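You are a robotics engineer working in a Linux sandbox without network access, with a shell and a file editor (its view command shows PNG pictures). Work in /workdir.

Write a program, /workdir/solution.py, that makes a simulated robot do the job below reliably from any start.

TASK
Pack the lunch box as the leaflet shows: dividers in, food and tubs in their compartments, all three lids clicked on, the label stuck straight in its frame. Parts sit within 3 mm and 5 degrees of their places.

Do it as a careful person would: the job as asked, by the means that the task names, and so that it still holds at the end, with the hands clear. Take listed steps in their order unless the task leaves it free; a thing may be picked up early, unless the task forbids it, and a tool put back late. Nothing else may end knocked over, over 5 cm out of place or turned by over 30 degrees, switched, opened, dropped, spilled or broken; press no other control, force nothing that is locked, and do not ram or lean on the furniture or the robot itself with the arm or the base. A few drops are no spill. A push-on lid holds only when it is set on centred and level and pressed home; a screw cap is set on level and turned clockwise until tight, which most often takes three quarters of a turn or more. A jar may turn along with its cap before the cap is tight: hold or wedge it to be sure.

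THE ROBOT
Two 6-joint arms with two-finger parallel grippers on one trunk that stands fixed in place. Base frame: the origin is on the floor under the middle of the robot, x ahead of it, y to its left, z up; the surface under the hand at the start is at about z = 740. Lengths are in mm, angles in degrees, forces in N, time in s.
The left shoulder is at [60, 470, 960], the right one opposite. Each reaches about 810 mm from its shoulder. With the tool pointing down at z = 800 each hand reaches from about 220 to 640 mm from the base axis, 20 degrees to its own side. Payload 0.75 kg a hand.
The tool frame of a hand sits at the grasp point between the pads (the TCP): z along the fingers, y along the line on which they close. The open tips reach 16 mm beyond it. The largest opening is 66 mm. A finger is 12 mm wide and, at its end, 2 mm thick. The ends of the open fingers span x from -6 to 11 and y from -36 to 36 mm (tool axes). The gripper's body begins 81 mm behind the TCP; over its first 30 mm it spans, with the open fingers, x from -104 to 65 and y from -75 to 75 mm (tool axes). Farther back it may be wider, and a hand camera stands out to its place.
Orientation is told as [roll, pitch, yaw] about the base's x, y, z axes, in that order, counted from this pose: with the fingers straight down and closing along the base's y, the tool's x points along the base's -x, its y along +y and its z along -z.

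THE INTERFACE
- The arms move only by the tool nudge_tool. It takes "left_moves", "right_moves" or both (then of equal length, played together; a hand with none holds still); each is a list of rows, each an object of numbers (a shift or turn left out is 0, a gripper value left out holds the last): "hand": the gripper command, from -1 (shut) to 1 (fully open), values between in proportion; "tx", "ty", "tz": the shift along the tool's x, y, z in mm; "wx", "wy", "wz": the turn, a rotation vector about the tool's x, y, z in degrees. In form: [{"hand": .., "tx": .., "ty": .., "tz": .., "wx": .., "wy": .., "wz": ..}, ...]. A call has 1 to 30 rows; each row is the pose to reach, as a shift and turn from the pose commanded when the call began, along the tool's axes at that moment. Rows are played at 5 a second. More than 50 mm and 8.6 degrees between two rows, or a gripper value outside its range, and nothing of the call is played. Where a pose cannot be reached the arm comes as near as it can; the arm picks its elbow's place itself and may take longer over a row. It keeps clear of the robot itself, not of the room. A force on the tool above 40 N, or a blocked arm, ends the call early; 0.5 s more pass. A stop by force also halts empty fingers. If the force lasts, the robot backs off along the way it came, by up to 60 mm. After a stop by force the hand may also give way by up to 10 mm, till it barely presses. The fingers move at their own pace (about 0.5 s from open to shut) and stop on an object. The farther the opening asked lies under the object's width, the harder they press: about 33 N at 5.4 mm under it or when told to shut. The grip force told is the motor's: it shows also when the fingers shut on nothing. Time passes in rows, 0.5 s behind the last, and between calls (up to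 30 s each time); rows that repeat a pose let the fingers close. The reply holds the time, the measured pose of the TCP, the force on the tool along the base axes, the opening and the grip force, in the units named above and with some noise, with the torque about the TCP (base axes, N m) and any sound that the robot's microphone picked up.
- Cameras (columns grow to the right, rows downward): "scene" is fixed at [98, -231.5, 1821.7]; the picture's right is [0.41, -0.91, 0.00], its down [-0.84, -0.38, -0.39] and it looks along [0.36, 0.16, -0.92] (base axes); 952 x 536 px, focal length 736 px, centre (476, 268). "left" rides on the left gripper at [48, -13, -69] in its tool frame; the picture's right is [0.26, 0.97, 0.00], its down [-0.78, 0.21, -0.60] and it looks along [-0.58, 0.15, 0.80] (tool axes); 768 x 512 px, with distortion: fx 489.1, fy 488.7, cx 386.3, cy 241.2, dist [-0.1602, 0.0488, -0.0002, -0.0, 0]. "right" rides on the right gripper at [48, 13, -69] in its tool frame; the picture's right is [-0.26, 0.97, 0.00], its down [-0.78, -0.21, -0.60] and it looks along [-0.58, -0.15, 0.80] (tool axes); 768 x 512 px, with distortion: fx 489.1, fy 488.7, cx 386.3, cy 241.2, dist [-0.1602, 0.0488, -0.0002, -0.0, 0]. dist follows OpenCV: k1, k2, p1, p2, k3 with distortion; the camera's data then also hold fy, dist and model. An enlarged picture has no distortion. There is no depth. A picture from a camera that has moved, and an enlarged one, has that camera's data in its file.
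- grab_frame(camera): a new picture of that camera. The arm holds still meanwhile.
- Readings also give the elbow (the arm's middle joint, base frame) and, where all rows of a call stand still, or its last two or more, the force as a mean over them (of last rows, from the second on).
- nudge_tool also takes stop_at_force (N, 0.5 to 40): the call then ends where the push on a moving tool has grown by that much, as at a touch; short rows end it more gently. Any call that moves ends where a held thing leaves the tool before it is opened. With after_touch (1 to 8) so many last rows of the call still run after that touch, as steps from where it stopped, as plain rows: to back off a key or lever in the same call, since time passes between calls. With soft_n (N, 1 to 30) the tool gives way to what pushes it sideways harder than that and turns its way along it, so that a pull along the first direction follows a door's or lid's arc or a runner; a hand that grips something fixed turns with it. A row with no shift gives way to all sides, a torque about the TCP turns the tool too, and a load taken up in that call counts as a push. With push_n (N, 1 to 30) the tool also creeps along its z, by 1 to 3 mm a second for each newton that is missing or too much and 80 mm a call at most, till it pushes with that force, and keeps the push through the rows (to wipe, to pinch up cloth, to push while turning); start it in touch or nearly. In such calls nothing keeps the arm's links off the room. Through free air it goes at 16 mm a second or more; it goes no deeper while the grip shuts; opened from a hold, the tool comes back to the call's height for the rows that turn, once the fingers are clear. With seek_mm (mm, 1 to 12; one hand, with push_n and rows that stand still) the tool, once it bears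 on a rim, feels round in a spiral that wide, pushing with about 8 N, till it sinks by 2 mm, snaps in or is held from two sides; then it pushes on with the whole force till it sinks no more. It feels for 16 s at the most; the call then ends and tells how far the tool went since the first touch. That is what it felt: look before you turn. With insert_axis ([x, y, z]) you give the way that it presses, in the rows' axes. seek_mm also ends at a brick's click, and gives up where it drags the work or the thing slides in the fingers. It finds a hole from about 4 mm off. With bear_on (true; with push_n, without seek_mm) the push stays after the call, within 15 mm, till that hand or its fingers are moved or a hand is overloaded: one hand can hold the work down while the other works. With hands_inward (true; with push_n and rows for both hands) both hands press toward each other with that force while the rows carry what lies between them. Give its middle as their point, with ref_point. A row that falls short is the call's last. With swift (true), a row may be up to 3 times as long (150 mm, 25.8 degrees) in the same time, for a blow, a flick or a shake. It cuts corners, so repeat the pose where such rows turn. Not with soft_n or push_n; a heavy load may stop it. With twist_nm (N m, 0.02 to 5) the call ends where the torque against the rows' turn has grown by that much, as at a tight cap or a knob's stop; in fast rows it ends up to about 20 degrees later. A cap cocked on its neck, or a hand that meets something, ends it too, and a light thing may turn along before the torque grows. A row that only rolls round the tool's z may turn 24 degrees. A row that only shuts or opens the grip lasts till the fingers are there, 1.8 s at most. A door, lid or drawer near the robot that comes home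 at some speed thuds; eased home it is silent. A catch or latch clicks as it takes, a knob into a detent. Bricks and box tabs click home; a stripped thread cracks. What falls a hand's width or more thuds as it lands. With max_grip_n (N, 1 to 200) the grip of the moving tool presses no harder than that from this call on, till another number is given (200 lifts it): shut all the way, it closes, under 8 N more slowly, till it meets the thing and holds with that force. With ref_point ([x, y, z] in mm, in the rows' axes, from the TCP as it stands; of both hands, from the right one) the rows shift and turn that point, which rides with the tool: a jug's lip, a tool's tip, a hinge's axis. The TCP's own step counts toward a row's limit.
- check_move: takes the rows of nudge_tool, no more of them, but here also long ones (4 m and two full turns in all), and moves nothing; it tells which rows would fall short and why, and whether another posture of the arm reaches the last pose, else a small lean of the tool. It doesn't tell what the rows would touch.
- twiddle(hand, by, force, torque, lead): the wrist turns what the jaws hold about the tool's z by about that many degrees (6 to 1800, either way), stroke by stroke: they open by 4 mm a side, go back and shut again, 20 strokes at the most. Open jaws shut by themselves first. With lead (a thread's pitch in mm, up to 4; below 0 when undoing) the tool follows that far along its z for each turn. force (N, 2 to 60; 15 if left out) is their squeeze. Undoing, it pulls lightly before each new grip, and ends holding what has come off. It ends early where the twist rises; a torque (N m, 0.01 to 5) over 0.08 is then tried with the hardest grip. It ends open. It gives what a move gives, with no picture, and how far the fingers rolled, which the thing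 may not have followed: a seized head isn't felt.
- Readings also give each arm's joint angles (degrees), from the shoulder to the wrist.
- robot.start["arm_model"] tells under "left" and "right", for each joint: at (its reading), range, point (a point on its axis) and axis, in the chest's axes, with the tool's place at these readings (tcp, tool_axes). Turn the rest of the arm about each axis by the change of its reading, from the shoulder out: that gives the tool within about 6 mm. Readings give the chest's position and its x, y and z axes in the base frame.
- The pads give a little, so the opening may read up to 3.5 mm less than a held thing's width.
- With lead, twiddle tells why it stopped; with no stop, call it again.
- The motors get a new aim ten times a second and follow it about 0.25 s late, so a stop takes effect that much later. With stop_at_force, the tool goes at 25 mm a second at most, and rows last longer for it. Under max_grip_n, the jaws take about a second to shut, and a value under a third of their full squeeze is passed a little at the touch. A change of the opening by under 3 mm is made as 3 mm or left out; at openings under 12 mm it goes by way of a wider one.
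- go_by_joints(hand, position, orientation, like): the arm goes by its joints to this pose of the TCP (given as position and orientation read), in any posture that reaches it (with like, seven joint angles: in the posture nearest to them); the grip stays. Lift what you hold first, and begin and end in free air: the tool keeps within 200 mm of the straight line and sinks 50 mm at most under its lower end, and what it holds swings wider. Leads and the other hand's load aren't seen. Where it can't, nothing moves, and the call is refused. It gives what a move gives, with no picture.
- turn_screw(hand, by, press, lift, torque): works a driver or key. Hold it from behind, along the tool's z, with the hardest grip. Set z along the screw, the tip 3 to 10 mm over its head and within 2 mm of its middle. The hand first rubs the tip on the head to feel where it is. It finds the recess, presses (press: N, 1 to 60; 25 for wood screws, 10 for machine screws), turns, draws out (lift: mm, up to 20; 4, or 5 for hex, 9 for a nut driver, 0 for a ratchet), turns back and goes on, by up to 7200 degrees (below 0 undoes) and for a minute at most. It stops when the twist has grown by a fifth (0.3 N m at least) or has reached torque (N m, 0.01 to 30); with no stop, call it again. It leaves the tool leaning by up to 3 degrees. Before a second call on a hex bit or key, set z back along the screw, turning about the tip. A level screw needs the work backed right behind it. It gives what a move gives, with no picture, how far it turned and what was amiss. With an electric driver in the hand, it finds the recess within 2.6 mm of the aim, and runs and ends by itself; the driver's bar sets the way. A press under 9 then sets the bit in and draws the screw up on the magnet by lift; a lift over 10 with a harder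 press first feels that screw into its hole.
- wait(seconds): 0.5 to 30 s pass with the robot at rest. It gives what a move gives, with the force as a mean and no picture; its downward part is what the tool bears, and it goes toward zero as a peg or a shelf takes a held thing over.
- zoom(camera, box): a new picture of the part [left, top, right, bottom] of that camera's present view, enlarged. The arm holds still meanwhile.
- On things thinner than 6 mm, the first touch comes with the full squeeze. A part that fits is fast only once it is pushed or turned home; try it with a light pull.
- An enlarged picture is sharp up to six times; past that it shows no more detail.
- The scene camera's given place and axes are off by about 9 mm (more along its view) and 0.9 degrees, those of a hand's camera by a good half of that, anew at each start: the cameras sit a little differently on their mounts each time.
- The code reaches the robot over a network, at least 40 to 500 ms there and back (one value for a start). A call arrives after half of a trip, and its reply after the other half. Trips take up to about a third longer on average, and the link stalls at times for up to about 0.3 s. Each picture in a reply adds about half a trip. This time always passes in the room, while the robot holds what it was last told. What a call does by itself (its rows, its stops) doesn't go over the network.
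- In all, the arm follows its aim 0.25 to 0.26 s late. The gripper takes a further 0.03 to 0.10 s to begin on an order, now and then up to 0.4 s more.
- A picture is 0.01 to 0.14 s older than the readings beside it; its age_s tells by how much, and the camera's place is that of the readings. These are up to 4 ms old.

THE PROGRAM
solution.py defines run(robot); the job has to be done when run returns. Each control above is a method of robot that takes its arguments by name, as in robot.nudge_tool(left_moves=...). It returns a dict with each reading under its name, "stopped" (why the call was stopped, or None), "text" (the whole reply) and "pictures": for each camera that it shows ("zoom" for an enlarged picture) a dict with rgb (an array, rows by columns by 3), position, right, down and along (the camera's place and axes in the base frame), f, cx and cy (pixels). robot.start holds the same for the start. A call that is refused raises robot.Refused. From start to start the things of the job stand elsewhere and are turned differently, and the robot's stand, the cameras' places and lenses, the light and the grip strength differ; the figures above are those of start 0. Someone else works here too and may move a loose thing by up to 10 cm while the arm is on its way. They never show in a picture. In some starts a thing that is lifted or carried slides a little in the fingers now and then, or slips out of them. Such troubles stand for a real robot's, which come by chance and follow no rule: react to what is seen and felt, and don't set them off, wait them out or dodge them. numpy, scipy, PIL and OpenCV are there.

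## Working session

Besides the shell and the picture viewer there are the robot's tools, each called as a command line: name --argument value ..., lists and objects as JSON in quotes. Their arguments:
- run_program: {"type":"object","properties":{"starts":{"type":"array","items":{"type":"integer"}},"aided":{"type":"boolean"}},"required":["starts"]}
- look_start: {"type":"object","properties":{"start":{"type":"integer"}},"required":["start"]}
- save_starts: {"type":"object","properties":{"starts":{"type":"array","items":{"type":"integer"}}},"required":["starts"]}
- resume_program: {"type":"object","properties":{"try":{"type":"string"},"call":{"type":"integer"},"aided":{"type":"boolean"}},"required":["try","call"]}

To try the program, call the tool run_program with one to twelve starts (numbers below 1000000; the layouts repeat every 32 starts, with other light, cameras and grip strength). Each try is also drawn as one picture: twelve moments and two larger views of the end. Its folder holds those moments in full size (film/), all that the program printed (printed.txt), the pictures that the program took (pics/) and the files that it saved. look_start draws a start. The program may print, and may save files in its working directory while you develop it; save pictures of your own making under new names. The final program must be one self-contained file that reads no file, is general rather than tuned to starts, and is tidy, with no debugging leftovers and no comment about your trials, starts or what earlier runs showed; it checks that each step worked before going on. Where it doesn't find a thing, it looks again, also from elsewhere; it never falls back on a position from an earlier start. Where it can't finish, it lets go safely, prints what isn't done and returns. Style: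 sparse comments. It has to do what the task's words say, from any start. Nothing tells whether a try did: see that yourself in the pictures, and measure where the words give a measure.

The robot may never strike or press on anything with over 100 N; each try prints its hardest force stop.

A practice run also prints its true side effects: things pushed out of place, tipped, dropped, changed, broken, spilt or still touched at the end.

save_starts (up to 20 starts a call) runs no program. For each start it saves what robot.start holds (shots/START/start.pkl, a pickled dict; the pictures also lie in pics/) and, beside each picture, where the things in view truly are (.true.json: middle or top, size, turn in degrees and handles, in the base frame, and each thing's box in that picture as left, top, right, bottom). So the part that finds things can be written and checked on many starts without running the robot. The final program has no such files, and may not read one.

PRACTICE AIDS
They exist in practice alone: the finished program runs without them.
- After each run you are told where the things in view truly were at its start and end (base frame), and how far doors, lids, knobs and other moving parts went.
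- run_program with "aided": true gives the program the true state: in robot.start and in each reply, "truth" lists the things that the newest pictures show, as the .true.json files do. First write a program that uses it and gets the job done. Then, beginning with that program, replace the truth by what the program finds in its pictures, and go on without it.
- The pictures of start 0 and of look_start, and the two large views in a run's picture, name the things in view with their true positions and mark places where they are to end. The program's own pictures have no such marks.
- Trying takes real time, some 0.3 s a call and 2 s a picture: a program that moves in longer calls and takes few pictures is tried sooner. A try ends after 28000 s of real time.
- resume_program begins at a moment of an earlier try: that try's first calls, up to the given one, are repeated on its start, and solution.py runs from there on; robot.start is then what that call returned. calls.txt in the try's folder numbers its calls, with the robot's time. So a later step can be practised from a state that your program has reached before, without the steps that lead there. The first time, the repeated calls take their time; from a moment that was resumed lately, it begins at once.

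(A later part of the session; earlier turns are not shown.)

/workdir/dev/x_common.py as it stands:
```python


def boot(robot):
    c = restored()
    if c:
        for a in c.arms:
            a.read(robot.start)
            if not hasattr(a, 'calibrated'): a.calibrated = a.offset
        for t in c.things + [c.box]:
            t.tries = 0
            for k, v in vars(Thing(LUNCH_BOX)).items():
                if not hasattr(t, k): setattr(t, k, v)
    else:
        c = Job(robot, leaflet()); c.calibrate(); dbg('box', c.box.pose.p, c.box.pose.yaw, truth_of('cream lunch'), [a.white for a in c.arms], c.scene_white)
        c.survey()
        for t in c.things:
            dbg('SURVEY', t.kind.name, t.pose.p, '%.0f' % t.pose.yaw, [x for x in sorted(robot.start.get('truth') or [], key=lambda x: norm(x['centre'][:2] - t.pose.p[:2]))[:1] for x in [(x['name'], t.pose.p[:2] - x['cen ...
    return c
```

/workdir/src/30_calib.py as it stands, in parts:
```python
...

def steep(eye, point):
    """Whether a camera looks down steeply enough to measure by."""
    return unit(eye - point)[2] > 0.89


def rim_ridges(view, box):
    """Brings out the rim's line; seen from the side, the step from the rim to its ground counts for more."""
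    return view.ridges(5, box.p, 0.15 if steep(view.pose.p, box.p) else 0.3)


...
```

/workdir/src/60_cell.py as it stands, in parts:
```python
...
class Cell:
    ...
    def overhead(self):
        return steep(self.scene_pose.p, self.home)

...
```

```bash
cd /workdir && sed -i 's/def steep(eye, point)/def looks_down(eye, point)/; s/if steep(view.pose.p, box.p)/if looks_down(view.pose.p, box.p)/' src/30_calib.py && sed -i 's/return steep(self.scene_pose.p, self.home)/return looks_down(self.scene_pose.p, self.home)/' src/60_cell.py && dev/build.sh dev/x_common.py dev/x_all.py && cp -r src src_072 && cat dev/sum.sh dev/score.py
```

```text
#!/bin/bash
# sum.sh RUN : troubles of each start
for d in /workdir/runs/$(printf %03d $1)_*; do echo "== $(basename $d)"; grep -E "mishap|FAILED|DONE|<call.*(stopped|reach)|refused|Error|MISSING|^real" $d/dev.txt | cut -c1-${2:-130}; done
exec(open('/workdir/dev/lib.py').read())
import re
W={'long divider':[(0,0)],'short divider':[(-40,0),(40,0)],'small croquette':[(-80,43)],'glazed rib':[(0,43)],'chicken bite':[(61,61.5),(100,61.5),(80.5,25)],
 'rice roll slice':[(-80,-63),(-80,-23)],'radish tub':[(0,-43)],'sauce tub':[(80,-43)],'round tub lid':[(0,-43),(80,-43)],'lunch box label':[(0,0)]}
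def score(T):
    b=[t for t in T if 'cream' in t['name']][0]; ins=[t for t in T if t['name'] in W]
    def errs(yaw,c):
        B=standing(*c,0,yaw); out=[]
        for t in ins:
            p=B.inv()(t['centre'])[:2]; e=min((p-w for w in np.array(W[t['name']],float)),key=norm); out.append(e)
        return np.array(out)
    yaw=min((b['yaw'],b['yaw']+180),key=lambda y:np.abs(errs(y,b['centre'][:2])).sum())
    ys=[wrap(t['yaw']-yaw,90) for t in ins if 'divider' in t['name']]+[0,0]; yaw+=np.clip(np.mean(ys),-.5,.5)
    E=errs(yaw,b['centre'][:2]); txt=[]
    for t,e in zip(ins,E):
        a=wrap(t['yaw']-yaw,90) if any(w in t['name'] for w in('croq','rib','label','divider')) else 0
        if norm(e)>2.0 or abs(a)>3 or t.get('tilt',0)>2 or 'label' in t['name']: txt.append('%s %.1f(%.1f,%.1f) a%.0f t%s z%d'%(t['name'].split()[-1],norm(e),*e,a,t.get('tilt'),t['centre'][2]))
    return len(ins),txt
if __name__=='__main__':
  for d in sorted(glob.glob('/workdir/runs/%03d_*'%int(sys.argv[1]))):
    n=os.path.basename(d); txt=open(d+'/dev.txt').read()
    if 'DONE' not in txt: print(n,'not done'); continue
    T=[r['truth'] for _,_,r in load(n) if r.get('truth') and r['pictures']][-1]
    print(n,'landings',len(re.findall(r'\]       band .* tilt [0-4] ',txt))-1,*score(T))
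```

run_program --starts '[102,134,203,212,235,262,284,115,230,200,296,258]' --aided true

```text
start 102: the program ran to its end; ended at 578 s after 290 calls; force stops 0; side effects: none; picture: runs/072_start102/film.png
truly, at the start (base frame, mm): cream lunch box middle [335.0, -204.0, 765.0], turned 92.0 degrees; long divider middle [559.0, -286.0, 766.0], turned -92.0 degrees; short divider middle [489.0, -284.0, 766.0], turned -92.0 degrees; short divider middle [524.0, -285.0, 766.0], turned -92.0 degrees; small croquette middle [359.0, 224.0, 759.0], turned -90.0 degrees; glazed rib middle [359.0, 124.0, 758.0], turned -90.0 degrees; rice roll slice middle [358.0, 28.0, 755.0], turned -90.0 degrees; rice roll slice middle [282.0, 29.0, 755.0], turned -90.0 degrees; chicken bite middle [281.0, 228.0, 758.0], turned -90.0 degrees; chicken bite middle [281.0, 161.0, 758.0], turned -90.0 degrees; chicken bite middle [281.0, 94.0, 758.0], turned -90.0 degrees; radish tub middle [652.0, 78.0, 755.0], turned 30.0 degrees; sauce tub middle [536.0, 21.0, 755.0], turned -64.0 degrees; lunch box label middle [467.0, -553.0, 815.0], turned -95.0 degrees; round tub lid middle [494.0, 148.0, 745.0], turned -21.0 degrees; round tub lid middle [586.0, 206.0, 745.0], turned 152.0 degrees
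truly, at the end (base frame, mm): cream lunch box middle [331.0, -193.0, 765.0], turned 94.0 degrees; long divider middle [331.0, -193.0, 764.0], turned -86.0 degrees; short divider middle [333.0, -232.0, 796.0], turned -175.0 degrees; short divider middle [328.0, -153.0, 764.0], turned -176.0 degrees; small croquette middle [359.0, 224.0, 759.0], turned -90.0 degrees; glazed rib middle [359.0, 124.0, 758.0], turned -90.0 degrees; rice roll slice middle [358.0, 28.0, 755.0], turned -90.0 degrees; rice roll slice middle [282.0, 29.0, 755.0], turned -90.0 degrees; chicken bite middle [281.0, 228.0, 758.0], turned -90.0 degrees; chicken bite middle [281.0, 161.0, 758.0], turned -90.0 degrees; chicken bite middle [281.0, 94.0, 758.0], turned -90.0 degrees; radish tub middle [652.0, 78.0, 755.0], turned 30.0 degrees; sauce tub middle [536.0, 21.0, 755.0], turned -64.0 degrees; lunch box label middle [467.0, -553.0, 815.0], turned -95.0 degrees; round tub lid middle [494.0, 148.0, 745.0], turned -21.0 degrees; round tub lid middle [586.0, 206.0, 745.0], turned 152.0 degrees

start 134: the program ran to its end; ended at 2284 s after 976 calls; force stops 0; side effects: none; picture: runs/072_start134/film.png
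truly, at the start (base frame, mm): cream lunch box middle [335.0, -204.0, 765.0], turned 92.0 degrees; long divider middle [559.0, -287.0, 766.0], turned -92.0 degrees; short divider middle [489.0, -284.0, 766.0], turned -92.0 degrees; short divider middle [524.0, -285.0, 766.0], turned -92.0 degrees; small croquette middle [359.0, 223.0, 759.0], turned -90.0 degrees; glazed rib middle [359.0, 124.0, 758.0], turned -90.0 degrees; rice roll slice middle [358.0, 28.0, 755.0], turned -90.0 degrees; rice roll slice middle [282.0, 29.0, 755.0], turned -90.0 degrees; chicken bite middle [281.0, 228.0, 758.0], turned -90.0 degrees; chicken bite middle [281.0, 161.0, 758.0], turned -90.0 degrees; chicken bite middle [281.0, 94.0, 758.0], turned -90.0 degrees; radish tub middle [652.0, 77.0, 755.0], turned 30.0 degrees; sauce tub middle [536.0, 20.0, 755.0], turned -64.0 degrees; lunch box label middle [467.0, -554.0, 815.0], turned -95.0 degrees; round tub lid middle [494.0, 148.0, 745.0], turned -21.0 degrees; round tub lid middle [586.0, 206.0, 745.0], turned 152.0 degrees
truly, at the end (base frame, mm): cream lunch box middle [337.0, -199.0, 765.0], turned 93.0 degrees; long divider middle [337.0, -199.0, 764.0], turned -87.0 degrees; short divider middle [339.0, -239.0, 764.0], turned -177.0 degrees; short divider middle [334.0, -159.0, 764.0], turned -177.0 degrees; small croquette middle [376.0, -117.0, 759.0], turned -87.0 degrees; glazed rib middle [379.0, -196.0, 758.0], turned -86.0 degrees; rice roll slice middle [310.0, -121.0, 755.0], turned -87.0 degrees; rice roll slice middle [270.0, -121.0, 755.0], turned -97.0 degrees; chicken bite middle [366.0, -278.0, 758.0], turned -132.0 degrees; chicken bite middle [405.0, -297.0, 758.0], turned -89.0 degrees; chicken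 bite middle [402.0, -258.0, 758.0], turned -132.0 degrees; radish tub middle [294.0, -201.0, 759.0], turned -72.0 degrees; sauce tub middle [298.0, -281.0, 759.0], turned -107.0 degrees; lunch box label middle [336.0, -199.0, 793.0], turned -87.0 degrees; round tub lid middle [298.0, -281.0, 773.0], turned -48.0 degrees; round tub lid middle [294.0, -201.0, 773.0], turned 110.0 degrees

start 203: the program ran to its end; ended at 2365 s after 964 calls; force stops 0; side effects: none; picture: runs/072_start203/film.png
truly, at the start (base frame, mm): cream lunch box middle [419.0, -227.0, 765.0], turned 104.0 degrees; long divider middle [663.0, -173.0, 766.0], turned -86.0 degrees; short divider middle [594.0, -179.0, 766.0], turned -86.0 degrees; short divider middle [628.0, -176.0, 766.0], turned -86.0 degrees; small croquette middle [399.0, 226.0, 759.0], turned -89.0 degrees; glazed rib middle [401.0, 126.0, 758.0], turned -89.0 degrees; rice roll slice middle [402.0, 31.0, 755.0], turned -89.0 degrees; rice roll slice middle [326.0, 30.0, 755.0], turned -89.0 degrees; chicken bite middle [322.0, 229.0, 758.0], turned -89.0 degrees; chicken bite middle [322.0, 162.0, 758.0], turned -89.0 degrees; chicken bite middle [323.0, 95.0, 758.0], turned -89.0 degrees; radish tub middle [560.0, 102.0, 755.0], turned -74.0 degrees; sauce tub middle [526.0, -31.0, 755.0], turned 1.0 degrees; lunch box label middle [609.0, -417.0, 815.0], turned -89.0 degrees; round tub lid middle [654.0, 102.0, 745.0], turned -85.0 degrees; round tub lid middle [608.0, 235.0, 745.0], turned -36.0 degrees
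truly, at the end (base frame, mm): cream lunch box middle [409.0, -225.0, 765.0], turned 104.0 degrees; long divider middle [409.0, -225.0, 764.0], turned -76.0 degrees; short divider middle [399.0, -186.0, 764.0], turned 14.0 degrees; short divider middle [418.0, -264.0, 764.0], turned 14.0 degrees; small croquette middle [431.0, -137.0, 759.0], turned -76.0 degrees; glazed rib middle [450.0, -215.0, 758.0], turned -76.0 degrees; rice roll slice middle [367.0, -152.0, 755.0], turned -120.0 degrees; rice roll slice middle [328.0, -163.0, 755.0], turned -106.0 degrees; chicken bite middle [453.0, -297.0, 758.0], turned -134.0 degrees; chicken bite middle [491.0, -309.0, 758.0], turned -119.0 degrees; chicken bite middle [483.0, -268.0, 758.0], turned -120.0 degrees; radish tub middle [367.0, -235.0, 759.0], turned -137.0 degrees; sauce tub middle [388.0, -313.0, 759.0], turned -61.0 degrees; lunch box label middle [409.0, -226.0, 793.0], turned -76.0 degrees; round tub lid middle [367.0, -235.0, 773.0], turned -146.0 degrees; round tub lid middle [388.0, -313.0, 773.0], turned -107.0 degrees

start 212: the program ran to its end; ended at 2320 s after 1040 calls; force stops 0; side effects: none; picture: runs/072_start212/film.png
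truly, at the start (base frame, mm): cream lunch box middle [344.0, -178.0, 765.0], turned -100.0 degrees; long divider middle [591.0, -179.0, 766.0], turned -82.0 degrees; short divider middle [521.0, -189.0, 766.0], turned -82.0 degrees; short divider middle [556.0, -184.0, 766.0], turned -82.0 degrees; small croquette middle [355.0, 248.0, 759.0], turned -82.0 degrees; glazed rib middle [369.0, 149.0, 758.0], turned -82.0 degrees; rice roll slice middle [382.0, 55.0, 755.0], turned -82.0 degrees; rice roll slice middle [307.0, 44.0, 755.0], turned -82.0 degrees; chicken bite middle [277.0, 242.0, 758.0], turned -82.0 degrees; chicken bite middle [287.0, 175.0, 758.0], turned -82.0 degrees; chicken bite middle [296.0, 109.0, 758.0], turned -82.0 degrees; radish tub middle [510.0, -39.0, 755.0], turned 23.0 degrees; sauce tub middle [555.0, 74.0, 755.0], turned -92.0 degrees; lunch box label middle [505.0, -399.0, 815.0], turned -82.0 degrees; round tub lid middle [660.0, 151.0, 745.0], turned -148.0 degrees; round tub lid middle [493.0, 201.0, 745.0], turned -170.0 degrees
truly, at the end (base frame, mm): cream lunch box middle [339.0, -171.0, 765.0], turned -101.0 degrees; long divider middle [340.0, -171.0, 764.0], turned -101.0 degrees; short divider middle [332.0, -211.0, 764.0], turned -11.0 degrees; short divider middle [347.0, -132.0, 764.0], turned -11.0 degrees; small croquette middle [396.0, -100.0, 759.0], turned 80.0 degrees; glazed rib middle [381.0, -180.0, 758.0], turned -101.0 degrees; rice roll slice middle [333.0, -89.0, 755.0], turned -125.0 degrees; rice roll slice middle [292.0, -81.0, 755.0], turned -92.0 degrees; chicken bite middle [347.0, -255.0, 758.0], turned -109.0 degrees; chicken bite middle [381.0, -281.0, 758.0], turned -122.0 degrees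; chicken bite middle [388.0, -245.0, 758.0], turned -108.0 degrees; radish tub middle [296.0, -165.0, 759.0], turned 27.0 degrees; sauce tub middle [283.0, -243.0, 759.0], turned -132.0 degrees; lunch box label middle [339.0, -172.0, 793.0], turned -100.0 degrees; round tub lid middle [296.0, -165.0, 773.0], turned 170.0 degrees; round tub lid middle [283.0, -243.0, 773.0], turned 135.0 degrees

start 235: the program ran to its end; ended at 2308 s after 981 calls; force stops 0; side effects: none; picture: runs/072_start235/film.png
truly, at the start (base frame, mm): cream lunch box middle [419.0, -227.0, 765.0], turned 104.0 degrees; long divider middle [663.0, -173.0, 766.0], turned -86.0 degrees; short divider middle [594.0, -179.0, 766.0], turned -86.0 degrees; short divider middle [628.0, -176.0, 766.0], turned -86.0 degrees; small croquette middle [399.0, 226.0, 759.0], turned -89.0 degrees; glazed rib middle [401.0, 126.0, 758.0], turned -89.0 degrees; rice roll slice middle [402.0, 31.0, 755.0], turned -89.0 degrees; rice roll slice middle [326.0, 30.0, 755.0], turned -89.0 degrees; chicken bite middle [322.0, 229.0, 758.0], turned -89.0 degrees; chicken bite middle [322.0, 162.0, 758.0], turned -89.0 degrees; chicken bite middle [323.0, 95.0, 758.0], turned -89.0 degrees; radish tub middle [560.0, 102.0, 755.0], turned -74.0 degrees; sauce tub middle [526.0, -31.0, 755.0], turned 1.0 degrees; lunch box label middle [609.0, -417.0, 815.0], turned -89.0 degrees; round tub lid middle [654.0, 102.0, 745.0], turned -85.0 degrees; round tub lid middle [608.0, 235.0, 745.0], turned -36.0 degrees
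truly, at the end (base frame, mm): cream lunch box middle [408.0, -224.0, 765.0], turned 104.0 degrees; long divider middle [408.0, -224.0, 764.0], turned -76.0 degrees; short divider middle [417.0, -263.0, 764.0], turned 14.0 degrees; short divider middle [398.0, -185.0, 764.0], turned 14.0 degrees; small croquette middle [429.0, -136.0, 759.0], turned -75.0 degrees; glazed rib middle [448.0, -214.0, 758.0], turned -76.0 degrees; rice roll slice middle [364.0, -152.0, 755.0], turned -121.0 degrees; rice roll slice middle [327.0, -161.0, 755.0], turned -103.0 degrees; chicken bite middle [451.0, -297.0, 758.0], turned -133.0 degrees; chicken bite middle [482.0, -269.0, 758.0], turned -121.0 degrees; chicken bite middle [490.0, -305.0, 758.0], turned -136.0 degrees; radish tub middle [365.0, -235.0, 759.0], turned -134.0 degrees; sauce tub middle [385.0, -312.0, 759.0], turned -14.0 degrees; lunch box label middle [408.0, -224.0, 793.0], turned -76.0 degrees; round tub lid middle [365.0, -235.0, 773.0], turned -176.0 degrees; round tub lid middle [385.0, -312.0, 773.0], turned -139.0 degrees

start 262: the program ran to its end; ended at 22 s after 12 calls; force stops 0; side effects: none; picture: runs/072_start262/film.png
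truly, at the start (base frame, mm): cream lunch box middle [335.0, -204.0, 765.0], turned 92.0 degrees; long divider middle [559.0, -287.0, 766.0], turned -92.0 degrees; short divider middle [489.0, -284.0, 766.0], turned -92.0 degrees; short divider middle [524.0, -285.0, 766.0], turned -92.0 degrees; small croquette middle [359.0, 223.0, 759.0], turned -90.0 degrees; glazed rib middle [359.0, 124.0, 758.0], turned -90.0 degrees; rice roll slice middle [358.0, 28.0, 755.0], turned -90.0 degrees; rice roll slice middle [282.0, 29.0, 755.0], turned -90.0 degrees; chicken bite middle [281.0, 228.0, 758.0], turned -90.0 degrees; chicken bite middle [281.0, 161.0, 758.0], turned -90.0 degrees; chicken bite middle [281.0, 94.0, 758.0], turned -90.0 degrees; radish tub middle [652.0, 77.0, 755.0], turned 30.0 degrees; sauce tub middle [536.0, 20.0, 755.0], turned -64.0 degrees; lunch box label middle [467.0, -554.0, 815.0], turned -95.0 degrees; round tub lid middle [494.0, 148.0, 745.0], turned -21.0 degrees; round tub lid middle [586.0, 206.0, 745.0], turned 152.0 degrees
truly, at the end (base frame, mm): cream lunch box middle [335.0, -204.0, 765.0], turned 92.0 degrees; long divider middle [559.0, -287.0, 766.0], turned -92.0 degrees; short divider middle [489.0, -284.0, 766.0], turned -92.0 degrees; short divider middle [524.0, -285.0, 766.0], turned -92.0 degrees; small croquette middle [359.0, 223.0, 759.0], turned -90.0 degrees; glazed rib middle [359.0, 124.0, 758.0], turned -90.0 degrees; rice roll slice middle [358.0, 28.0, 755.0], turned -90.0 degrees; rice roll slice middle [282.0, 29.0, 755.0], turned -90.0 degrees; chicken bite middle [281.0, 228.0, 758.0], turned -90.0 degrees; chicken bite middle [281.0, 161.0, 758.0], turned -90.0 degrees; chicken bite middle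 [281.0, 94.0, 758.0], turned -90.0 degrees; radish tub middle [652.0, 77.0, 755.0], turned 30.0 degrees; sauce tub middle [536.0, 20.0, 755.0], turned -64.0 degrees; lunch box label middle [467.0, -554.0, 815.0], turned -95.0 degrees; round tub lid middle [494.0, 148.0, 745.0], turned -21.0 degrees; round tub lid middle [586.0, 206.0, 745.0], turned 152.0 degrees
.pose.yaw, truth_of('cream lunch'), [a.white for a in c.arms], c.scene_white)
                               ~~~~~~~~~~~^^
  File "solution.py", line 1569, in calibrate
    raise Failed("the cameras couldn't be calibrated on the box")
<run_path>.Failed: the cameras couldn't be calibrated on the box

start 284: the program ran to its end; ended at 2304 s after 1045 calls; force stops 0; side effects: none; picture: runs/072_start284/film.png
truly, at the start (base frame, mm): cream lunch box middle [445.0, -180.0, 765.0], turned -94.0 degrees; long divider middle [658.0, -179.0, 766.0], turned -79.0 degrees; short divider middle [589.0, -192.0, 766.0], turned -79.0 degrees; short divider middle [624.0, -185.0, 766.0], turned -79.0 degrees; small croquette middle [420.0, 229.0, 759.0], turned -88.0 degrees; glazed rib middle [423.0, 129.0, 758.0], turned -88.0 degrees; rice roll slice middle [425.0, 34.0, 755.0], turned -88.0 degrees; rice roll slice middle [349.0, 32.0, 755.0], turned -88.0 degrees; chicken bite middle [342.0, 231.0, 758.0], turned -88.0 degrees; chicken bite middle [344.0, 164.0, 758.0], turned -88.0 degrees; chicken bite middle [346.0, 97.0, 758.0], turned -88.0 degrees; radish tub middle [533.0, 138.0, 755.0], turned 92.0 degrees; sauce tub middle [540.0, 289.0, 755.0], turned -85.0 degrees; lunch box label middle [592.0, -438.0, 815.0], turned -124.0 degrees; round tub lid middle [665.0,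 98.0, 745.0], turned 118.0 degrees; round tub lid middle [606.0, 199.0, 745.0], turned 85.0 degrees
truly, at the end (base frame, mm): cream lunch box middle [438.0, -182.0, 765.0], turned -94.0 degrees; long divider middle [438.0, -182.0, 764.0], turned -94.0 degrees; short divider middle [435.0, -222.0, 764.0], turned -4.0 degrees; short divider middle [440.0, -141.0, 764.0], turned -4.0 degrees; small croquette middle [486.0, -105.0, 759.0], turned -93.0 degrees; glazed rib middle [481.0, -185.0, 758.0], turned -93.0 degrees; rice roll slice middle [420.0, -100.0, 755.0], turned -137.0 degrees; rice roll slice middle [379.0, -97.0, 755.0], turned -91.0 degrees; chicken bite middle [495.0, -247.0, 758.0], turned 177.0 degrees; chicken bite middle [493.0, -285.0, 758.0], turned -137.0 degrees; chicken bite middle [458.0, -264.0, 758.0], turned -115.0 degrees; radish tub middle [394.0, -179.0, 759.0], turned 58.0 degrees; sauce tub middle [390.0, -258.0, 759.0], turned -133.0 degrees; lunch box label middle [438.0, -182.0, 793.0], turned -94.0 degrees; round tub lid middle [394.0, -179.0, 773.0], turned 55.0 degrees; round tub lid middle [390.0, -258.0, 773.0], turned 6.0 degrees

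start 115: the program ran to its end; ended at 482 s after 213 calls; force stops 0; side effects: none; picture: runs/072_start115/film.png
truly, at the start (base frame, mm): cream lunch box middle [345.0, -5.0, 765.0], turned 90.0 degrees; long divider middle [565.0, 4.0, 766.0], turned -90.0 degrees; short divider middle [495.0, 4.0, 766.0], turned -90.0 degrees; short divider middle [530.0, 4.0, 766.0], turned -90.0 degrees; small croquette middle [315.0, 397.0, 759.0], turned -83.0 degrees; glazed rib middle [327.0, 297.0, 758.0], turned -83.0 degrees; rice roll slice middle [338.0, 203.0, 755.0], turned -83.0 degrees; rice roll slice middle [263.0, 194.0, 755.0], turned -83.0 degrees; chicken bite middle [237.0, 392.0, 758.0], turned -83.0 degrees; chicken bite middle [245.0, 325.0, 758.0], turned -83.0 degrees; chicken bite middle [253.0, 259.0, 758.0], turned -83.0 degrees; radish tub middle [520.0, 464.0, 755.0], turned 89.0 degrees; sauce tub middle [440.0, 283.0, 755.0], turned -99.0 degrees; lunch box label middle [467.0, -235.0, 815.0], turned -75.0 degrees; round tub lid middle [526.0, 183.0, 745.0], turned 85.0 degrees; round tub lid middle [695.0, 310.0, 745.0], turned 130.0 degrees
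truly, at the end (base frame, mm): cream lunch box middle [345.0, -5.0, 765.0], turned 90.0 degrees; long divider middle [348.0, -96.0, 801.0], turned -90.0 degrees; short divider middle [470.0, -26.0, 766.0], turned -73.0 degrees; short divider middle [504.0, -17.0, 766.0], turned -73.0 degrees; small croquette middle [315.0, 397.0, 759.0], turned -83.0 degrees; glazed rib middle [327.0, 297.0, 758.0], turned -83.0 degrees; rice roll slice middle [338.0, 203.0, 755.0], turned -83.0 degrees; rice roll slice middle [263.0, 194.0, 755.0], turned -83.0 degrees; chicken bite middle [237.0, 392.0, 758.0], turned -83.0 degrees; chicken bite middle [245.0, 325.0, 758.0], turned -83.0 degrees; chicken bite middle [253.0, 259.0, 758.0], turned -83.0 degrees; radish tub middle [520.0, 464.0, 755.0], turned 89.0 degrees; sauce tub middle [440.0, 283.0, 755.0], turned -99.0 degrees; lunch box label middle [467.0, -235.0, 815.0], turned -75.0 degrees; round tub lid middle [526.0, 183.0, 745.0], turned 85.0 degrees; round tub lid middle [695.0, 310.0, 745.0], turned 130.0 degrees

start 230: the program ran to its end; ended at 2127 s after 887 calls; force stops 0; side effects: none; picture: runs/072_start230/film.png
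truly, at the start (base frame, mm): cream lunch box middle [335.0, -204.0, 765.0], turned 92.0 degrees; long divider middle [559.0, -286.0, 766.0], turned -92.0 degrees; short divider middle [489.0, -284.0, 766.0], turned -92.0 degrees; short divider middle [524.0, -285.0, 766.0], turned -92.0 degrees; small croquette middle [359.0, 224.0, 759.0], turned -90.0 degrees; glazed rib middle [359.0, 124.0, 758.0], turned -90.0 degrees; rice roll slice middle [358.0, 28.0, 755.0], turned -90.0 degrees; rice roll slice middle [282.0, 29.0, 755.0], turned -90.0 degrees; chicken bite middle [281.0, 228.0, 758.0], turned -90.0 degrees; chicken bite middle [281.0, 161.0, 758.0], turned -90.0 degrees; chicken bite middle [281.0, 94.0, 758.0], turned -90.0 degrees; radish tub middle [652.0, 78.0, 755.0], turned 30.0 degrees; sauce tub middle [536.0, 21.0, 755.0], turned -64.0 degrees; lunch box label middle [467.0, -553.0, 815.0], turned -95.0 degrees; round tub lid middle [494.0, 148.0, 745.0], turned -21.0 degrees; round tub lid middle [586.0, 206.0, 745.0], turned 152.0 degrees
truly, at the end (base frame, mm): cream lunch box middle [336.0, -200.0, 765.0], turned 94.0 degrees; long divider middle [336.0, -200.0, 764.0], turned -86.0 degrees; short divider middle [339.0, -241.0, 764.0], turned -176.0 degrees; short divider middle [333.0, -160.0, 764.0], turned -176.0 degrees; small croquette middle [372.0, -119.0, 759.0], turned -86.0 degrees; glazed rib middle [378.0, -197.0, 758.0], turned -85.0 degrees; rice roll slice middle [267.0, -125.0, 755.0], turned -87.0 degrees; rice roll slice middle [307.0, -121.0, 755.0], turned -97.0 degrees; chicken bite middle [401.0, -257.0, 758.0], turned -130.0 degrees; chicken bite middle [365.0, -279.0, 758.0], turned -143.0 degrees; chicken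 bite middle [404.0, -296.0, 758.0], turned 170.0 degrees; radish tub middle [293.0, -203.0, 759.0], turned -88.0 degrees; sauce tub middle [298.0, -283.0, 759.0], turned -106.0 degrees; lunch box label middle [335.0, -201.0, 793.0], turned -86.0 degrees; round tub lid middle [298.0, -283.0, 773.0], turned -78.0 degrees; round tub lid middle [293.0, -203.0, 773.0], turned 111.0 degrees

start 200: the program ran to its end; ended at 2267 s after 1069 calls; force stops 0; side effects: none; picture: runs/072_start200/film.png
truly, at the start (base frame, mm): cream lunch box middle [366.0, -174.0, 765.0], turned -8.0 degrees; long divider middle [602.0, -125.0, 766.0], turned -90.0 degrees; short divider middle [532.0, -125.0, 766.0], turned -90.0 degrees; short divider middle [567.0, -125.0, 766.0], turned -90.0 degrees; small croquette middle [350.0, 251.0, 759.0], turned -89.0 degrees; glazed rib middle [351.0, 151.0, 758.0], turned -89.0 degrees; rice roll slice middle [352.0, 55.0, 755.0], turned -89.0 degrees; rice roll slice middle [276.0, 55.0, 755.0], turned -89.0 degrees; chicken bite middle [272.0, 254.0, 758.0], turned -89.0 degrees; chicken bite middle [272.0, 187.0, 758.0], turned -89.0 degrees; chicken bite middle [273.0, 120.0, 758.0], turned -89.0 degrees; radish tub middle [476.0, 39.0, 755.0], turned 63.0 degrees; sauce tub middle [579.0, 37.0, 755.0], turned 1.0 degrees; lunch box label middle [486.0, -459.0, 815.0], turned -79.0 degrees; round tub lid middle [733.0, 214.0, 745.0], turned -175.0 degrees; round tub lid middle [599.0, 274.0, 745.0], turned 104.0 degrees
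truly, at the end (base frame, mm): cream lunch box middle [362.0, -172.0, 765.0], turned -11.0 degrees; long divider middle [362.0, -172.0, 764.0], turned -11.0 degrees; short divider middle [402.0, -180.0, 764.0], turned -101.0 degrees; short divider middle [322.0, -164.0, 764.0], turned -101.0 degrees; small croquette middle [291.0, -115.0, 759.0], turned -11.0 degrees; glazed rib middle [369.0, -131.0, 758.0], turned -11.0 degrees; rice roll slice middle [277.0, -179.0, 755.0], turned -100.0 degrees; rice roll slice middle [272.0, -219.0, 755.0], turned -100.0 degrees; chicken bite middle [433.0, -122.0, 758.0], turned -178.0 degrees; chicken bite middle [446.0, -163.0, 758.0], turned -86.0 degrees; chicken bite middle [471.0, -130.0, 758.0], turned -116.0 degrees; radish tub middle [353.0, -214.0, 759.0], turned 22.0 degrees; sauce tub middle [432.0, -228.0, 759.0], turned -70.0 degrees; lunch box label middle [362.0, -172.0, 793.0], turned -11.0 degrees; round tub lid middle [432.0, -228.0, 773.0], turned 144.0 degrees; round tub lid middle [353.0, -214.0, 773.0], turned 49.0 degrees

start 296: the program ran to its end; ended at 2049 s after 993 calls; force stops 0; side effects: none; picture: runs/072_start296/film.png
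truly, at the start (base frame, mm): cream lunch box middle [366.0, -174.0, 765.0], turned -8.0 degrees; long divider middle [602.0, -125.0, 766.0], turned -90.0 degrees; short divider middle [532.0, -125.0, 766.0], turned -90.0 degrees; short divider middle [567.0, -125.0, 766.0], turned -90.0 degrees; small croquette middle [350.0, 251.0, 759.0], turned -89.0 degrees; glazed rib middle [351.0, 151.0, 758.0], turned -89.0 degrees; rice roll slice middle [352.0, 56.0, 755.0], turned -89.0 degrees; rice roll slice middle [276.0, 55.0, 755.0], turned -89.0 degrees; chicken bite middle [272.0, 254.0, 758.0], turned -89.0 degrees; chicken bite middle [272.0, 187.0, 758.0], turned -89.0 degrees; chicken bite middle [273.0, 120.0, 758.0], turned -89.0 degrees; radish tub middle [476.0, 39.0, 755.0], turned 63.0 degrees; sauce tub middle [579.0, 38.0, 755.0], turned 1.0 degrees; lunch box label middle [486.0, -458.0, 815.0], turned -79.0 degrees; round tub lid middle [733.0, 214.0, 745.0], turned -175.0 degrees; round tub lid middle [599.0, 274.0, 745.0], turned 104.0 degrees
truly, at the end (base frame, mm): cream lunch box middle [362.0, -171.0, 765.0], turned -11.0 degrees; long divider middle [362.0, -170.0, 764.0], turned -11.0 degrees; short divider middle [402.0, -178.0, 764.0], turned -101.0 degrees; short divider middle [322.0, -163.0, 764.0], turned -101.0 degrees; small croquette middle [291.0, -115.0, 759.0], turned -10.0 degrees; glazed rib middle [370.0, -128.0, 758.0], turned -10.0 degrees; rice roll slice middle [271.0, -219.0, 755.0], turned -100.0 degrees; rice roll slice middle [280.0, -179.0, 755.0], turned -100.0 degrees; chicken bite middle [434.0, -123.0, 758.0], turned -162.0 degrees; chicken bite middle [471.0, -128.0, 758.0], turned -86.0 degrees; chicken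 bite middle [446.0, -160.0, 758.0], turned -114.0 degrees; radish tub middle [355.0, -213.0, 759.0], turned 23.0 degrees; sauce tub middle [432.0, -228.0, 759.0], turned -54.0 degrees; lunch box label middle [362.0, -170.0, 793.0], turned -10.0 degrees; round tub lid middle [355.0, -213.0, 773.0], turned 54.0 degrees; round tub lid middle [432.0, -228.0, 773.0], turned 49.0 degrees

start 258: the program ran to its end; ended at 417 s after 240 calls; force stops 0; side effects: none; picture: runs/072_start258/film.png
truly, at the start (base frame, mm): cream lunch box middle [348.0, -179.0, 765.0], turned -86.0 degrees; long divider middle [564.0, -134.0, 766.0], turned -89.0 degrees; short divider middle [494.0, -136.0, 766.0], turned -89.0 degrees; short divider middle [529.0, -135.0, 766.0], turned -89.0 degrees; small croquette middle [323.0, 278.0, 759.0], turned -85.0 degrees; glazed rib middle [332.0, 178.0, 758.0], turned -85.0 degrees; rice roll slice middle [340.0, 83.0, 755.0], turned -85.0 degrees; rice roll slice middle [264.0, 77.0, 755.0], turned -85.0 degrees; chicken bite middle [245.0, 276.0, 758.0], turned -85.0 degrees; chicken bite middle [251.0, 209.0, 758.0], turned -85.0 degrees; chicken bite middle [256.0, 142.0, 758.0], turned -85.0 degrees; radish tub middle [486.0, 235.0, 755.0], turned 91.0 degrees; sauce tub middle [589.0, 235.0, 755.0], turned -17.0 degrees; lunch box label middle [482.0, -386.0, 815.0], turned -101.0 degrees; round tub lid middle [452.0, 28.0, 745.0], turned -165.0 degrees; round tub lid middle [547.0, 131.0, 745.0], turned 150.0 degrees
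truly, at the end (base frame, mm): cream lunch box middle [354.0, -182.0, 765.0], turned -82.0 degrees; long divider middle [354.0, -182.0, 764.0], turned -82.0 degrees; short divider middle [491.0, -137.0, 766.0], turned -88.0 degrees; short divider middle [349.0, -142.0, 764.0], turned -172.0 degrees; small croquette middle [323.0, 278.0, 759.0], turned -85.0 degrees; glazed rib middle [332.0, 178.0, 758.0], turned -85.0 degrees; rice roll slice middle [340.0, 83.0, 755.0], turned -85.0 degrees; rice roll slice middle [264.0, 77.0, 755.0], turned -85.0 degrees; chicken bite middle [245.0, 276.0, 758.0], turned -85.0 degrees; chicken bite middle [251.0, 209.0, 758.0], turned -85.0 degrees; chicken bite middle [256.0, 142.0, 758.0], turned -85.0 degrees; radish tub middle [486.0, 235.0, 755.0], turned 91.0 degrees; sauce tub middle [589.0, 235.0, 755.0], turned -17.0 degrees; lunch box label middle [482.0, -386.0, 815.0], turned -101.0 degrees; round tub lid middle [452.0, 28.0, 745.0], turned -165.0 degrees; round tub lid middle [547.0, 131.0, 745.0], turned 150.0 degrees
```

```bash
cd /workdir && dev/sum.sh 72 150 && python3 dev/score.py 72
```

```text
== 072_start102
[189]    mishap the right hand met something on its way down
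[204]    mishap the right hand met something on its way down
[224]    mishap the right hand met something on its way down
[244]    mishap the right hand met something on its way down
[262]    mishap the right hand met something on its way down
[286]    mishap the right hand met something on its way down
FAILED the short divider doesn't go into its place
   <call 287 t=569.4> stopped in row 4 (right hand): the force on the tool changed by as much as was asked; the commanded pose now lies on the row's l
real 884 s, cpu 86 s, sim 578.0
== 072_start115
[73]    mishap the long divider isn't where it was
[123]    mishap the long divider doesn't meet the wall
[142]    mishap the long divider doesn't meet the wall
[159]    mishap the long divider doesn't meet the wall
[176]    mishap the long divider doesn't meet the wall
[194]    mishap the long divider doesn't meet the wall
[209]    mishap the long divider doesn't meet the wall
FAILED the long divider doesn't go into its place
   <call 210 t=473.1> stopped in row 15 (left hand): the force on the tool changed by as much as was asked; the commanded pose now lies on the row's l
real 764 s, cpu 111 s, sim 482.1
== 072_start134
[249]    mishap the croquette isn't where it was
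DONE
real 2232 s, cpu 234 s, sim 2284.0
== 072_start200
   <call 266 t=623.4> stopped in row 8 (left hand): the held thing left the tool; the commanded pose is now the measured one []
[266]    mishap the left hand was stopped on its way
[266]    mishap the left hand was stopped on its way
DONE
real 2203 s, cpu 195 s, sim 2267.1
== 072_start203
[70]    mishap the right hand met something on its way down
DONE
real 2256 s, cpu 209 s, sim 2364.5
== 072_start212
DONE
real 2295 s, cpu 264 s, sim 2319.7
== 072_start230
   <call 252 t=645.7> stopped in row 6 (right hand): the held thing left the tool; the commanded pose is now the measured one []
[252]    mishap the right hand was stopped on its way
[252]    mishap the right hand was stopped on its way
DONE
real 2150 s, cpu 243 s, sim 2126.8
== 072_start235
DONE
real 2256 s, cpu 240 s, sim 2307.8
== 072_start258
[140]    mishap the right hand met something on its way down
[156]    mishap the right hand met something on its way down
[174]    mishap the right hand met something on its way down
[193]    mishap the right hand met something on its way down
[212]    mishap the right hand met something on its way down
[236]    mishap the right hand met something on its way down
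FAILED the short divider doesn't go into its place
   <call 237 t=410.8> stopped in row 10 (right hand): the force on the tool changed by as much as was asked; the commanded pose now lies on the row's 
real 759 s, cpu 84 s, sim 417.3
== 072_start262
real 33 s, cpu 9 s, sim 11.5
== 072_start284
DONE
real 2220 s, cpu 182 s, sim 2302.9
== 072_start296
DONE
real 2058 s, cpu 191 s, sim 2048.5
072_start102 not done
072_start115 not done
072_start134 landings 2 15 ['label 1.0(-0.1,-1.0) a0 t0 z793']
072_start200 landings 2 15 ['slice 2.1(-2.1,-0.1) a0 t0 z755', 'label 0.0(0.0,0.0) a0 t0 z793']
072_start203 landings 2 15 ['bite 2.6(1.3,-2.3) a0 t0 z758', 'label 1.0(1.0,-0.2) a0 t0 z793']
072_start212 landings 2 15 ['bite 2.4(2.3,0.7) a0 t0 z758', 'tub 2.3(2.3,-0.4) a0 t0 z759', 'tub 2.2(1.4,1.8) a0 t0 z759', 'label 1.0(1.0,0.2) a1 t0 z793', 'lid 2.3(2.3,-0.4) a0 t0 z773', 'lid 2.2(1.4,1.8) a0 t0 z773']
072_start230 landings 2 15 ['croquette 2.2(1.7,-1.4) a0 t0 z759', 'label 1.4(0.9,-1.1) a0 t0 z793']
072_start235 landings 2 15 ['slice 2.3(-0.5,-2.3) a0 t0 z755', 'bite 2.2(-1.6,-1.5) a0 t0 z758', 'label 0.0(0.0,0.0) a0 t0 z793']
072_start258 not done
072_start262 not done
072_start284 landings 2 15 ['label 0.0(0.0,0.0) a0 t0 z793']
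072_start296 landings 1 15 ['label 1.0(-0.2,1.0) a1 t0 z793']
```

```bash
cd /workdir && cat dev/ev.sh; grep -v -E 'traced|SURVEY|came|way ' runs/072_start258/dev.txt | sed -n 1,400p | cut -c1-190 | awk '/^\[(9[5-9]|1[0-7][0-9])\]/' | head -90
```

```text
#!/bin/bash
# ev.sh run first last [drop] : the log between two calls without routine lines
awk -v a=$2 -v b=$3 '{ if (match($0,/^\[[0-9]+\]/)) n=substr($0,2,RLENGTH-2)+0; if (n>=a && n<=b) print }' /workdir/runs/$1/dev.txt | grep -v -E "${4:-sight|traced|lies| way | came }" | cut -c1-${5:-190}
[95]       lower [-0.32  1.03  1.84  0.04 -0.24  0.27] [0.7 1.9 2.6]
[96]       lower [-0.02  0.88 -0.83 -0.06 -0.04  0.32] [0.1 1.1 3.1]
[97]       lower [ 0.16  1.1   0.52  0.42 -0.23  0.21] [-1.9  0.5  1.4]
[98]       lower [ 0.47 -0.01  0.85  0.14 -0.03 -0.14] [-1.7 -0.2  4.7]
[100]    release [ 0.27  5.33  0.75  0.22 -0.13  0.26] [0.2 0.1 0. ]
[104]       sight box [ 351.66 -172.82  740.  ] -85.9 score 1 fit 1.00 vis 1.00 [([348.0, -173.0, 765.0], -86.0, 0)]
[104]    lies long divider 0.90 0 0 [0.64 0.04] ('true', array([0., 0., 0.]), 0, 0)
[105] short divider right boxed cost 3.4 lean 0 [ 348.81 -132.92  744.  ] [ 32.9   56.53  51.4    1.72  73.98 -56.04] [ 50.61  31.71 100.53   1.82  49.59  49.12]
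[108]    spot [-0.12 -0.    0.15]
[112]       lower [-0.06  0.38 -1.45  0.01  0.1  -0.08] [-1.5 -0.9  1.6]
[114]    grip [-0.55  0.17 -1.08 -0.09  0.3   0.01] width 1.9 force 33.8
[117]       sight box [ 351.59 -172.78  740.  ] -85.9 score 1 fit 1.00 vis 0.53 [([348.0, -173.0, 765.0], -86.0, 0)]
[118]    trim [ 0.07  0.08 -0.12  0.03 -0.01 -0.02] 94 99
[118]    pivoted 17.3 fit 0.71 vis 0.10 [([341.0, -133.0, 829.0], -176.0, 20)] [-0.04 -0.86 -2.37  0.04 -0.    0.03]
[118]    slid 3.0 fit 0.68 gain 0.00
[122]       slot -1 [-2.21  4.01  5.24  0.75 -0.78  0.65] [-5.2 -4.1  7.4]
[123]       sight box [ 358.06 -170.01  740.  ] -86.7 score 1 fit 0.95 vis 0.58 [([354.0, -170.0, 765.0], -87.0, 0)]
[123]       drag True [-7.26 -0.98  0.  ] -0.88
[130]       centre -1 [-0.19  1.09  2.11  0.56 -0.58  0.79] [-2.5 -2.2  0.4]
[131]       slot -1 [ 1.16  0.69  0.71  0.27 -0.27 -0.32] [2.2 0.8 2.8]
[132]       sight box [ 360.53 -169.2   740.  ] -86.8 score 1 fit 0.96 vis 0.53 [([357.0, -170.0, 765.0], -87.0, 0)]
[132]       drag True [-2.54 -0.6   0.  ] -0.05
[133]       centre -1 [ 0.52  0.04  0.51  0.05 -0.19 -0.06] [1.8 1.5 2. ]
[134]       lower [ 0.75  0.31  1.46  0.14 -0.2  -0.08] [0.3 0.2 2.4]
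[135]       lower [ 1.03  0.19  0.86  0.06 -0.26  0.02] [ 0.7 -0.2  1.7]
[136]       lower [ 0.67  0.25  1.03  0.28 -0.31  0.  ] [1.5 0.4 1.4]
[137]       lower [ 0.93  0.48  2.37 -0.1  -0.19  0.2 ] [-1.7 -5.   8.6]
[138]       lower [ 2.93  2.87  9.71  0.68 -0.74  0.15] [-4.6 -4.6 20.2]
[139]    pivoted 0.4 fit 1.00 vis 0.10 [([357.0, -127.0, 764.0], -177.0, 0)] [ 0.02 -1.11 -3.02  0.06 -0.    0.02]
[142]       sight box [ 360.03 -170.41  740.  ] -85.8 score 1 fit 0.96 vis 0.61 [([356.0, -171.0, 765.0], -86.0, 0)]
[143]    trim [ 0.25 -0.24  0.11  0.   -0.01 -0.1 ] 99 104
[143]    pivoted 2.4 fit 0.61 vis 0.11 [([355.0, -129.0, 834.0], -176.0, 1)] [ 0.   -1.11 -3.28  0.05 -0.    0.03]
[143]    slid 3.6 fit 0.95 gain 0.00
[146]       slot 1 [ 2.8  -0.23  1.23 -0.14 -0.12 -0.03] [ 3.2  3.1 -1. ]
[147]       sight box [ 358.23 -170.41  740.  ] -85.5 score 1 fit 0.98 vis 0.46 [([354.0, -171.0, 765.0], -86.0, 0)]
[147]       drag True [2.03 0.38 0.  ] 0.34
[147]       centre 1 [ 0.64 -0.36  1.12 -0.14 -0.12 -0.38] [ 3.2  3.1 -1. ]
[148]       slot 1 [-0.18  1.63  0.96 -0.05 -0.21  0.16] [-3.8 -4.4  3. ]
[149]       sight box [ 358.73 -169.85  740.  ] -85.4 score 1 fit 0.97 vis 0.50 [([355.0, -170.0, 765.0], -86.0, 0)]
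[149]       drag True [-0.48 -0.4   0.  ] 0.08
[151]       centre 1 [-0.61  0.86  1.06 -0.3  -0.21  0.24] [-3.8 -2.3  3.9]
[152]       lower [-1.4   1.34  1.07  0.01 -0.13  0.21] [-5.1 -4.6  3.4]
[153]       lower [-0.88  1.93  2.1   0.4   0.    0.34] [-0.8  1.6  4.6]
[154]       lower [ 0.8   2.42  7.68  0.43 -0.46  0.06] [-6.6 -3.9 18.1]
[155]    pivoted -15.5 fit 1.00 vis 0.09 [([357.0, -127.0, 786.0], -175.0, 16)] [ 0.01 -0.87 -1.96  0.07  0.    0.01]
[158]       sight box [ 361.6  -170.39  740.  ] -84.8 score 1 fit 0.97 vis 0.61 [([358.0, -171.0, 765.0], -85.0, 0)]
[159]    trim [ 0.07  0.1  -0.11  0.03 -0.01  0.02] 99 107
[159]    pivoted -21.6 fit 0.76 vis 0.10 [([359.0, -132.0, 845.0], -175.0, 23)] [ 0.   -0.9  -1.88  0.07  0.   -0.  ]
[159]    slid -4.0 fit 1.00 gain 0.04
[162]       slot 1 [ 1.82  1.29  0.19  0.02 -0.05 -0.05] [ 4.6  4.  -2.3]
[163]       sight box [ 359.16 -170.64  740.  ] -84.3 score 1 fit 0.97 vis 0.53 [([355.0, -171.0, 765.0], -85.0, 0)]
[163]       drag True [2.81 0.81 0.  ] 0.52
[164]       centre 1 [-1.19 -0.56 -0.43 -0.09  0.05 -0.17] [ 3.7  5.5 -2.5]
[165]       slot 1 [-0.07 -0.31 -0.7   0.03 -0.02  0.17] [-4.  -4.3  1. ]
[166]       sight box [ 357.78 -171.6   740.  ] -83.8 score 1 fit 0.98 vis 0.51 [([354.0, -172.0, 765.0], -84.0, 0)]
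[166]       drag True [1.83 1.58 0.  ] 0.52
[167]       centre 1 [-0.27  0.06 -0.44 -0.09  0.06  0.22] [-4.7 -3.7  0.9]
[168]       lower [ 0.13  0.34 -0.63 -0.28  0.15  0.22] [-4.1 -4.4  1.8]
[169]       lower [ 1.21  0.82  0.34  0.16 -0.21  0.01] [0.3 1.  1.9]
[170]       lower [0.5  0.88 0.58 0.25 0.   0.02] [0.4 1.2 1.4]
[171]       lower [ 0.59  0.48  2.48  0.38 -0.18 -0.17] [1.1 0.6 6.4]
[172]       lower [ 1.58  1.    8.46  0.49 -0.37 -0.07] [-6.7 -9.4 20.7]
[173]    pivoted 0.7 fit 1.00 vis 0.09 [([351.0, -131.0, 764.0], -174.0, 1)] [ 0.   -0.87 -1.77  0.08 -0.    0.04]
[176]       sight box [ 356.44 -174.78  740.  ] -83.1 score 1 fit 1.00 vis 0.51 [([353.0, -175.0, 765.0], -83.0, 0)]
[177]    trim [-0.44  0.01  0.09 -0.04  0.06  0.06] 77 81
[177]    pivoted 1.0 fit 1.00 vis 0.09 [([348.0, -133.0, 835.0], -174.0, 1)] [ 0.   -0.88 -1.9   0.07 -0.   -0.  ]
[177]    slid 2.7 fit 0.98 gain 0.00
```

```bash
cd /workdir && dev/ev.sh 072_start102 155 245 'traced|lies| way | came |sight box|SURVEY' 170 | head -80
```

```text
[155]    above [-1.17 -0.61  0.33  0.05 -0.2  -0.  ]
== checkpoint 155 t 372.1
[161] short divider right boxed cost 1.8 lean 0 [ 334.77 -240.73  744.  ] [ 25.49  38.51  86.68   2.38  54.55 -60.94] [ 36.44  24.4  114.42   2.33  40.9   34.69]
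[165]    spot [ 0.07 -0.    0.06]
[169]       lower [-0.33 -0.27 -1.13 -0.22  0.08  0.1 ] [-0.9 -0.3  2.5]
[171]    grip [ 0.35  0.25 -1.45 -0.02 -0.03  0.  ] width 1.8 force 32.3
[174]    trim [-0.   -0.11 -0.22  0.    0.03 -0.08] 80 84
[174]    pivoted -5.6 fit 0.95 vis 0.10 [([334.0, -241.0, 833.0], -178.0, 5)] [-0.02 -1.12 -1.8   0.1   0.   -0.05]
[174]    slid 0.9 fit 0.28 gain 0.00
[178]       slot 1 [ 1.63 -0.18 -0.01  0.04 -0.31 -0.18] [ 5.1  2.  -0.9]
[179]       drag True [ 3.14 -1.06 -0.  ] -0.64
[179]       centre 1 [ 0.45 -0.07 -0.13  0.04 -0.31  0.45] [ 5.1  2.  -0.9]
[180]       slot 1 [ 0.8  -0.72  0.58 -0.04 -0.08  0.2 ] [-4.4 -3.8  0.5]
[181]       drag True [ 1.6  -0.19 -0.  ] -0.18
[182]       centre 1 [-0.55 -0.48 -0.21  0.07  0.05  0.24] [-6.2 -2.7  1.4]
[183]       lower [-0.49 -0.39 -0.13 -0.12  0.08  0.04] [-3.9 -3.5  0.3]
[184]       lower [ 0.82  0.43  0.93  0.22 -0.39  0.16] [1.  0.2 2.7]
[185]       lower [-0.02  0.18 -0.03 -0.06 -0.08  0.11] [ 1.5 -0.1  2.2]
[186]       lower [ 0.43  0.33  3.82  0.06 -0.17  0.02] [-1.1 -1.6 11.6]
[187]       lower [ 1.59  0.86 11.27  0.36 -0.36 -0.1 ] [-6.  -4.1 29. ]
[188]    pivoted 1.2 fit 0.95 vis 0.10 [([330.0, -240.0, 764.0], -178.0, 0)] [-0.03 -1.1  -1.72  0.1  -0.   -0.05]
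[192]    trim [ 0.05  0.06  0.03  0.01 -0.01  0.01] 85 85
[192]    pivoted 0.1 fit 0.95 vis 0.10 [([327.0, -240.0, 834.0], -178.0, 1)] [-0.03 -1.12 -1.81  0.1  -0.   -0.05]
[192]    slid 1.0 fit 0.90 gain 0.03
[195]       slot -1 [-2.47  0.55 -0.69 -0.01  0.59  0.25] [-7.  -3.4  3.1]
[196]       drag True [-2.85 -1.27 -0.  ] 0.53
[196]       centre -1 [-0.31 -0.16 -0.88 -0.01  0.59 -0.28] [-7.  -3.4  3.1]
[197]       slot -1 [ 1.32 -0.    0.39 -0.05 -0.01 -0.43] [ 6.4  3.  -1.4]
[198]       drag True [-0.16 -0.06 -0.  ] 0.02
[201]       centre -1 [ 1.57 -0.17  1.1   0.25 -0.01 -0.32] [ 4.1  2.4 10.6]
[202]       lower [ 2.33 -0.02  5.96  0.36  0.16 -0.5 ] [ 0.6 -1.  17.1]
[203]    pivoted 3.3 fit 0.78 vis 0.12 [([331.0, -239.0, 794.0], -178.0, 11)] [-0.01 -0.81 -1.38  0.11 -0.    0.09]
[207]    trim [ 0.04 -0.16 -0.25 -0.02  0.01 -0.03] 87 87
[207]    pivoted 7.6 fit 0.95 vis 0.10 [([327.0, -239.0, 839.0], -178.0, 11)] [ 0.   -1.05 -1.92  0.09 -0.   -0.  ]
[207]    slid 3.2 fit 0.27 gain 0.01
[210]       slot -1 [-1.51 -0.88 -1.21 -0.18  0.06 -0.47] [-6.  -2.6  1.4]
[211]       drag True [ 0.01  0.   -0.  ] 0.00
[212]       slot -1 [-2.27 -0.46 -1.27 -0.29  0.26 -0.18] [-6.2 -3.5  0.9]
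[213]       drag True [-0.88 -0.23 -0.  ] 0.17
[214]       slot -1 [-2.18 -0.4  -1.38 -0.3   0.36 -0.35] [-6.5 -2.8  0.5]
[215]       drag True [-0.92 -0.26 -0.  ] 0.18
[216]       centre -1 [ 0.09 -0.73 -1.27 -0.31  0.38  0.07] [ 3.   1.9 -1.3]
[217]       slot -1 [-0.62 -0.55  2.53 -0.07  0.18 -0.42] [3.9 2.5 0.8]
[218]       drag True [-0.83 -0.22 -0.  ] 0.15
[221]       centre -1 [ 1.13 -0.28  3.84  0.16 -0.34 -0.6 ] [-4.4 -2.3 11.3]
[222]       lower [ 1.92  0.15  8.54  0.17 -0.56 -0.55] [-1.7 -1.9 20.3]
[223]    pivoted 6.1 fit 0.95 vis 0.10 [([335.0, -239.0, 796.0], -178.0, 8)] [-0.   -1.05 -2.07  0.07 -0.    0.02]
[227]    trim [ 0.15  0.01  0.05  0.01 -0.03  0.  ] 79 82
[227]    pivoted 10.2 fit 1.00 vis 0.09 [([330.0, -240.0, 840.0], -177.0, 10)] [-0.01 -0.98 -2.28  0.05 -0.    0.02]
[227]    slid 2.7 fit 0.25 gain 0.00
[232]       slot 1 [ 1.56 -1.07  0.18  0.15  0.05 -0.54] [2.7 1.5 0.2]
[233]       drag True [ 3.19 -0.49 -0.  ] -0.56
[233]       centre 1 [ 0.73 -0.54  0.1   0.15  0.05  0.03] [2.7 1.5 0.2]
[234]       slot 1 [-0.41 -1.4  -0.25 -0.19 -0.11 -0.21] [-3.3 -2.   1.3]
[235]       drag True [ 2.49  0.56 -0.  ] -0.06
[237]       centre 1 [ 1.04  0.52  0.93 -0.18 -0.17  0.01] [-1.  -1.1 -1.5]
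[238]       lower [ 0.53 -0.1  -0.57 -0.06  0.    0.14] [-4.1 -2.8  1.4]
[239]       lower [ 0.04  0.68  0.59  0.06  0.12 -0.01] [1.  0.5 2.6]
[240]       lower [ 0.88  0.04  1.31  0.1  -0.27 -0.37] [0.8 0.8 2.6]
[241]       lower [ 1.42  0.54  3.03  0.12 -0.35 -0.44] [-1.1 -0.3  9. ]
[242]       lower [ 3.93  2.25 10.16  0.71 -1.04 -0.19] [-8.2 -5.9 24.9]
[243]    pivoted -3.2 fit 0.82 vis 0.11 [([331.0, -238.0, 764.0], -178.0, 0)] [-0.03 -0.89 -1.68  0.08  0.    0.06]
```

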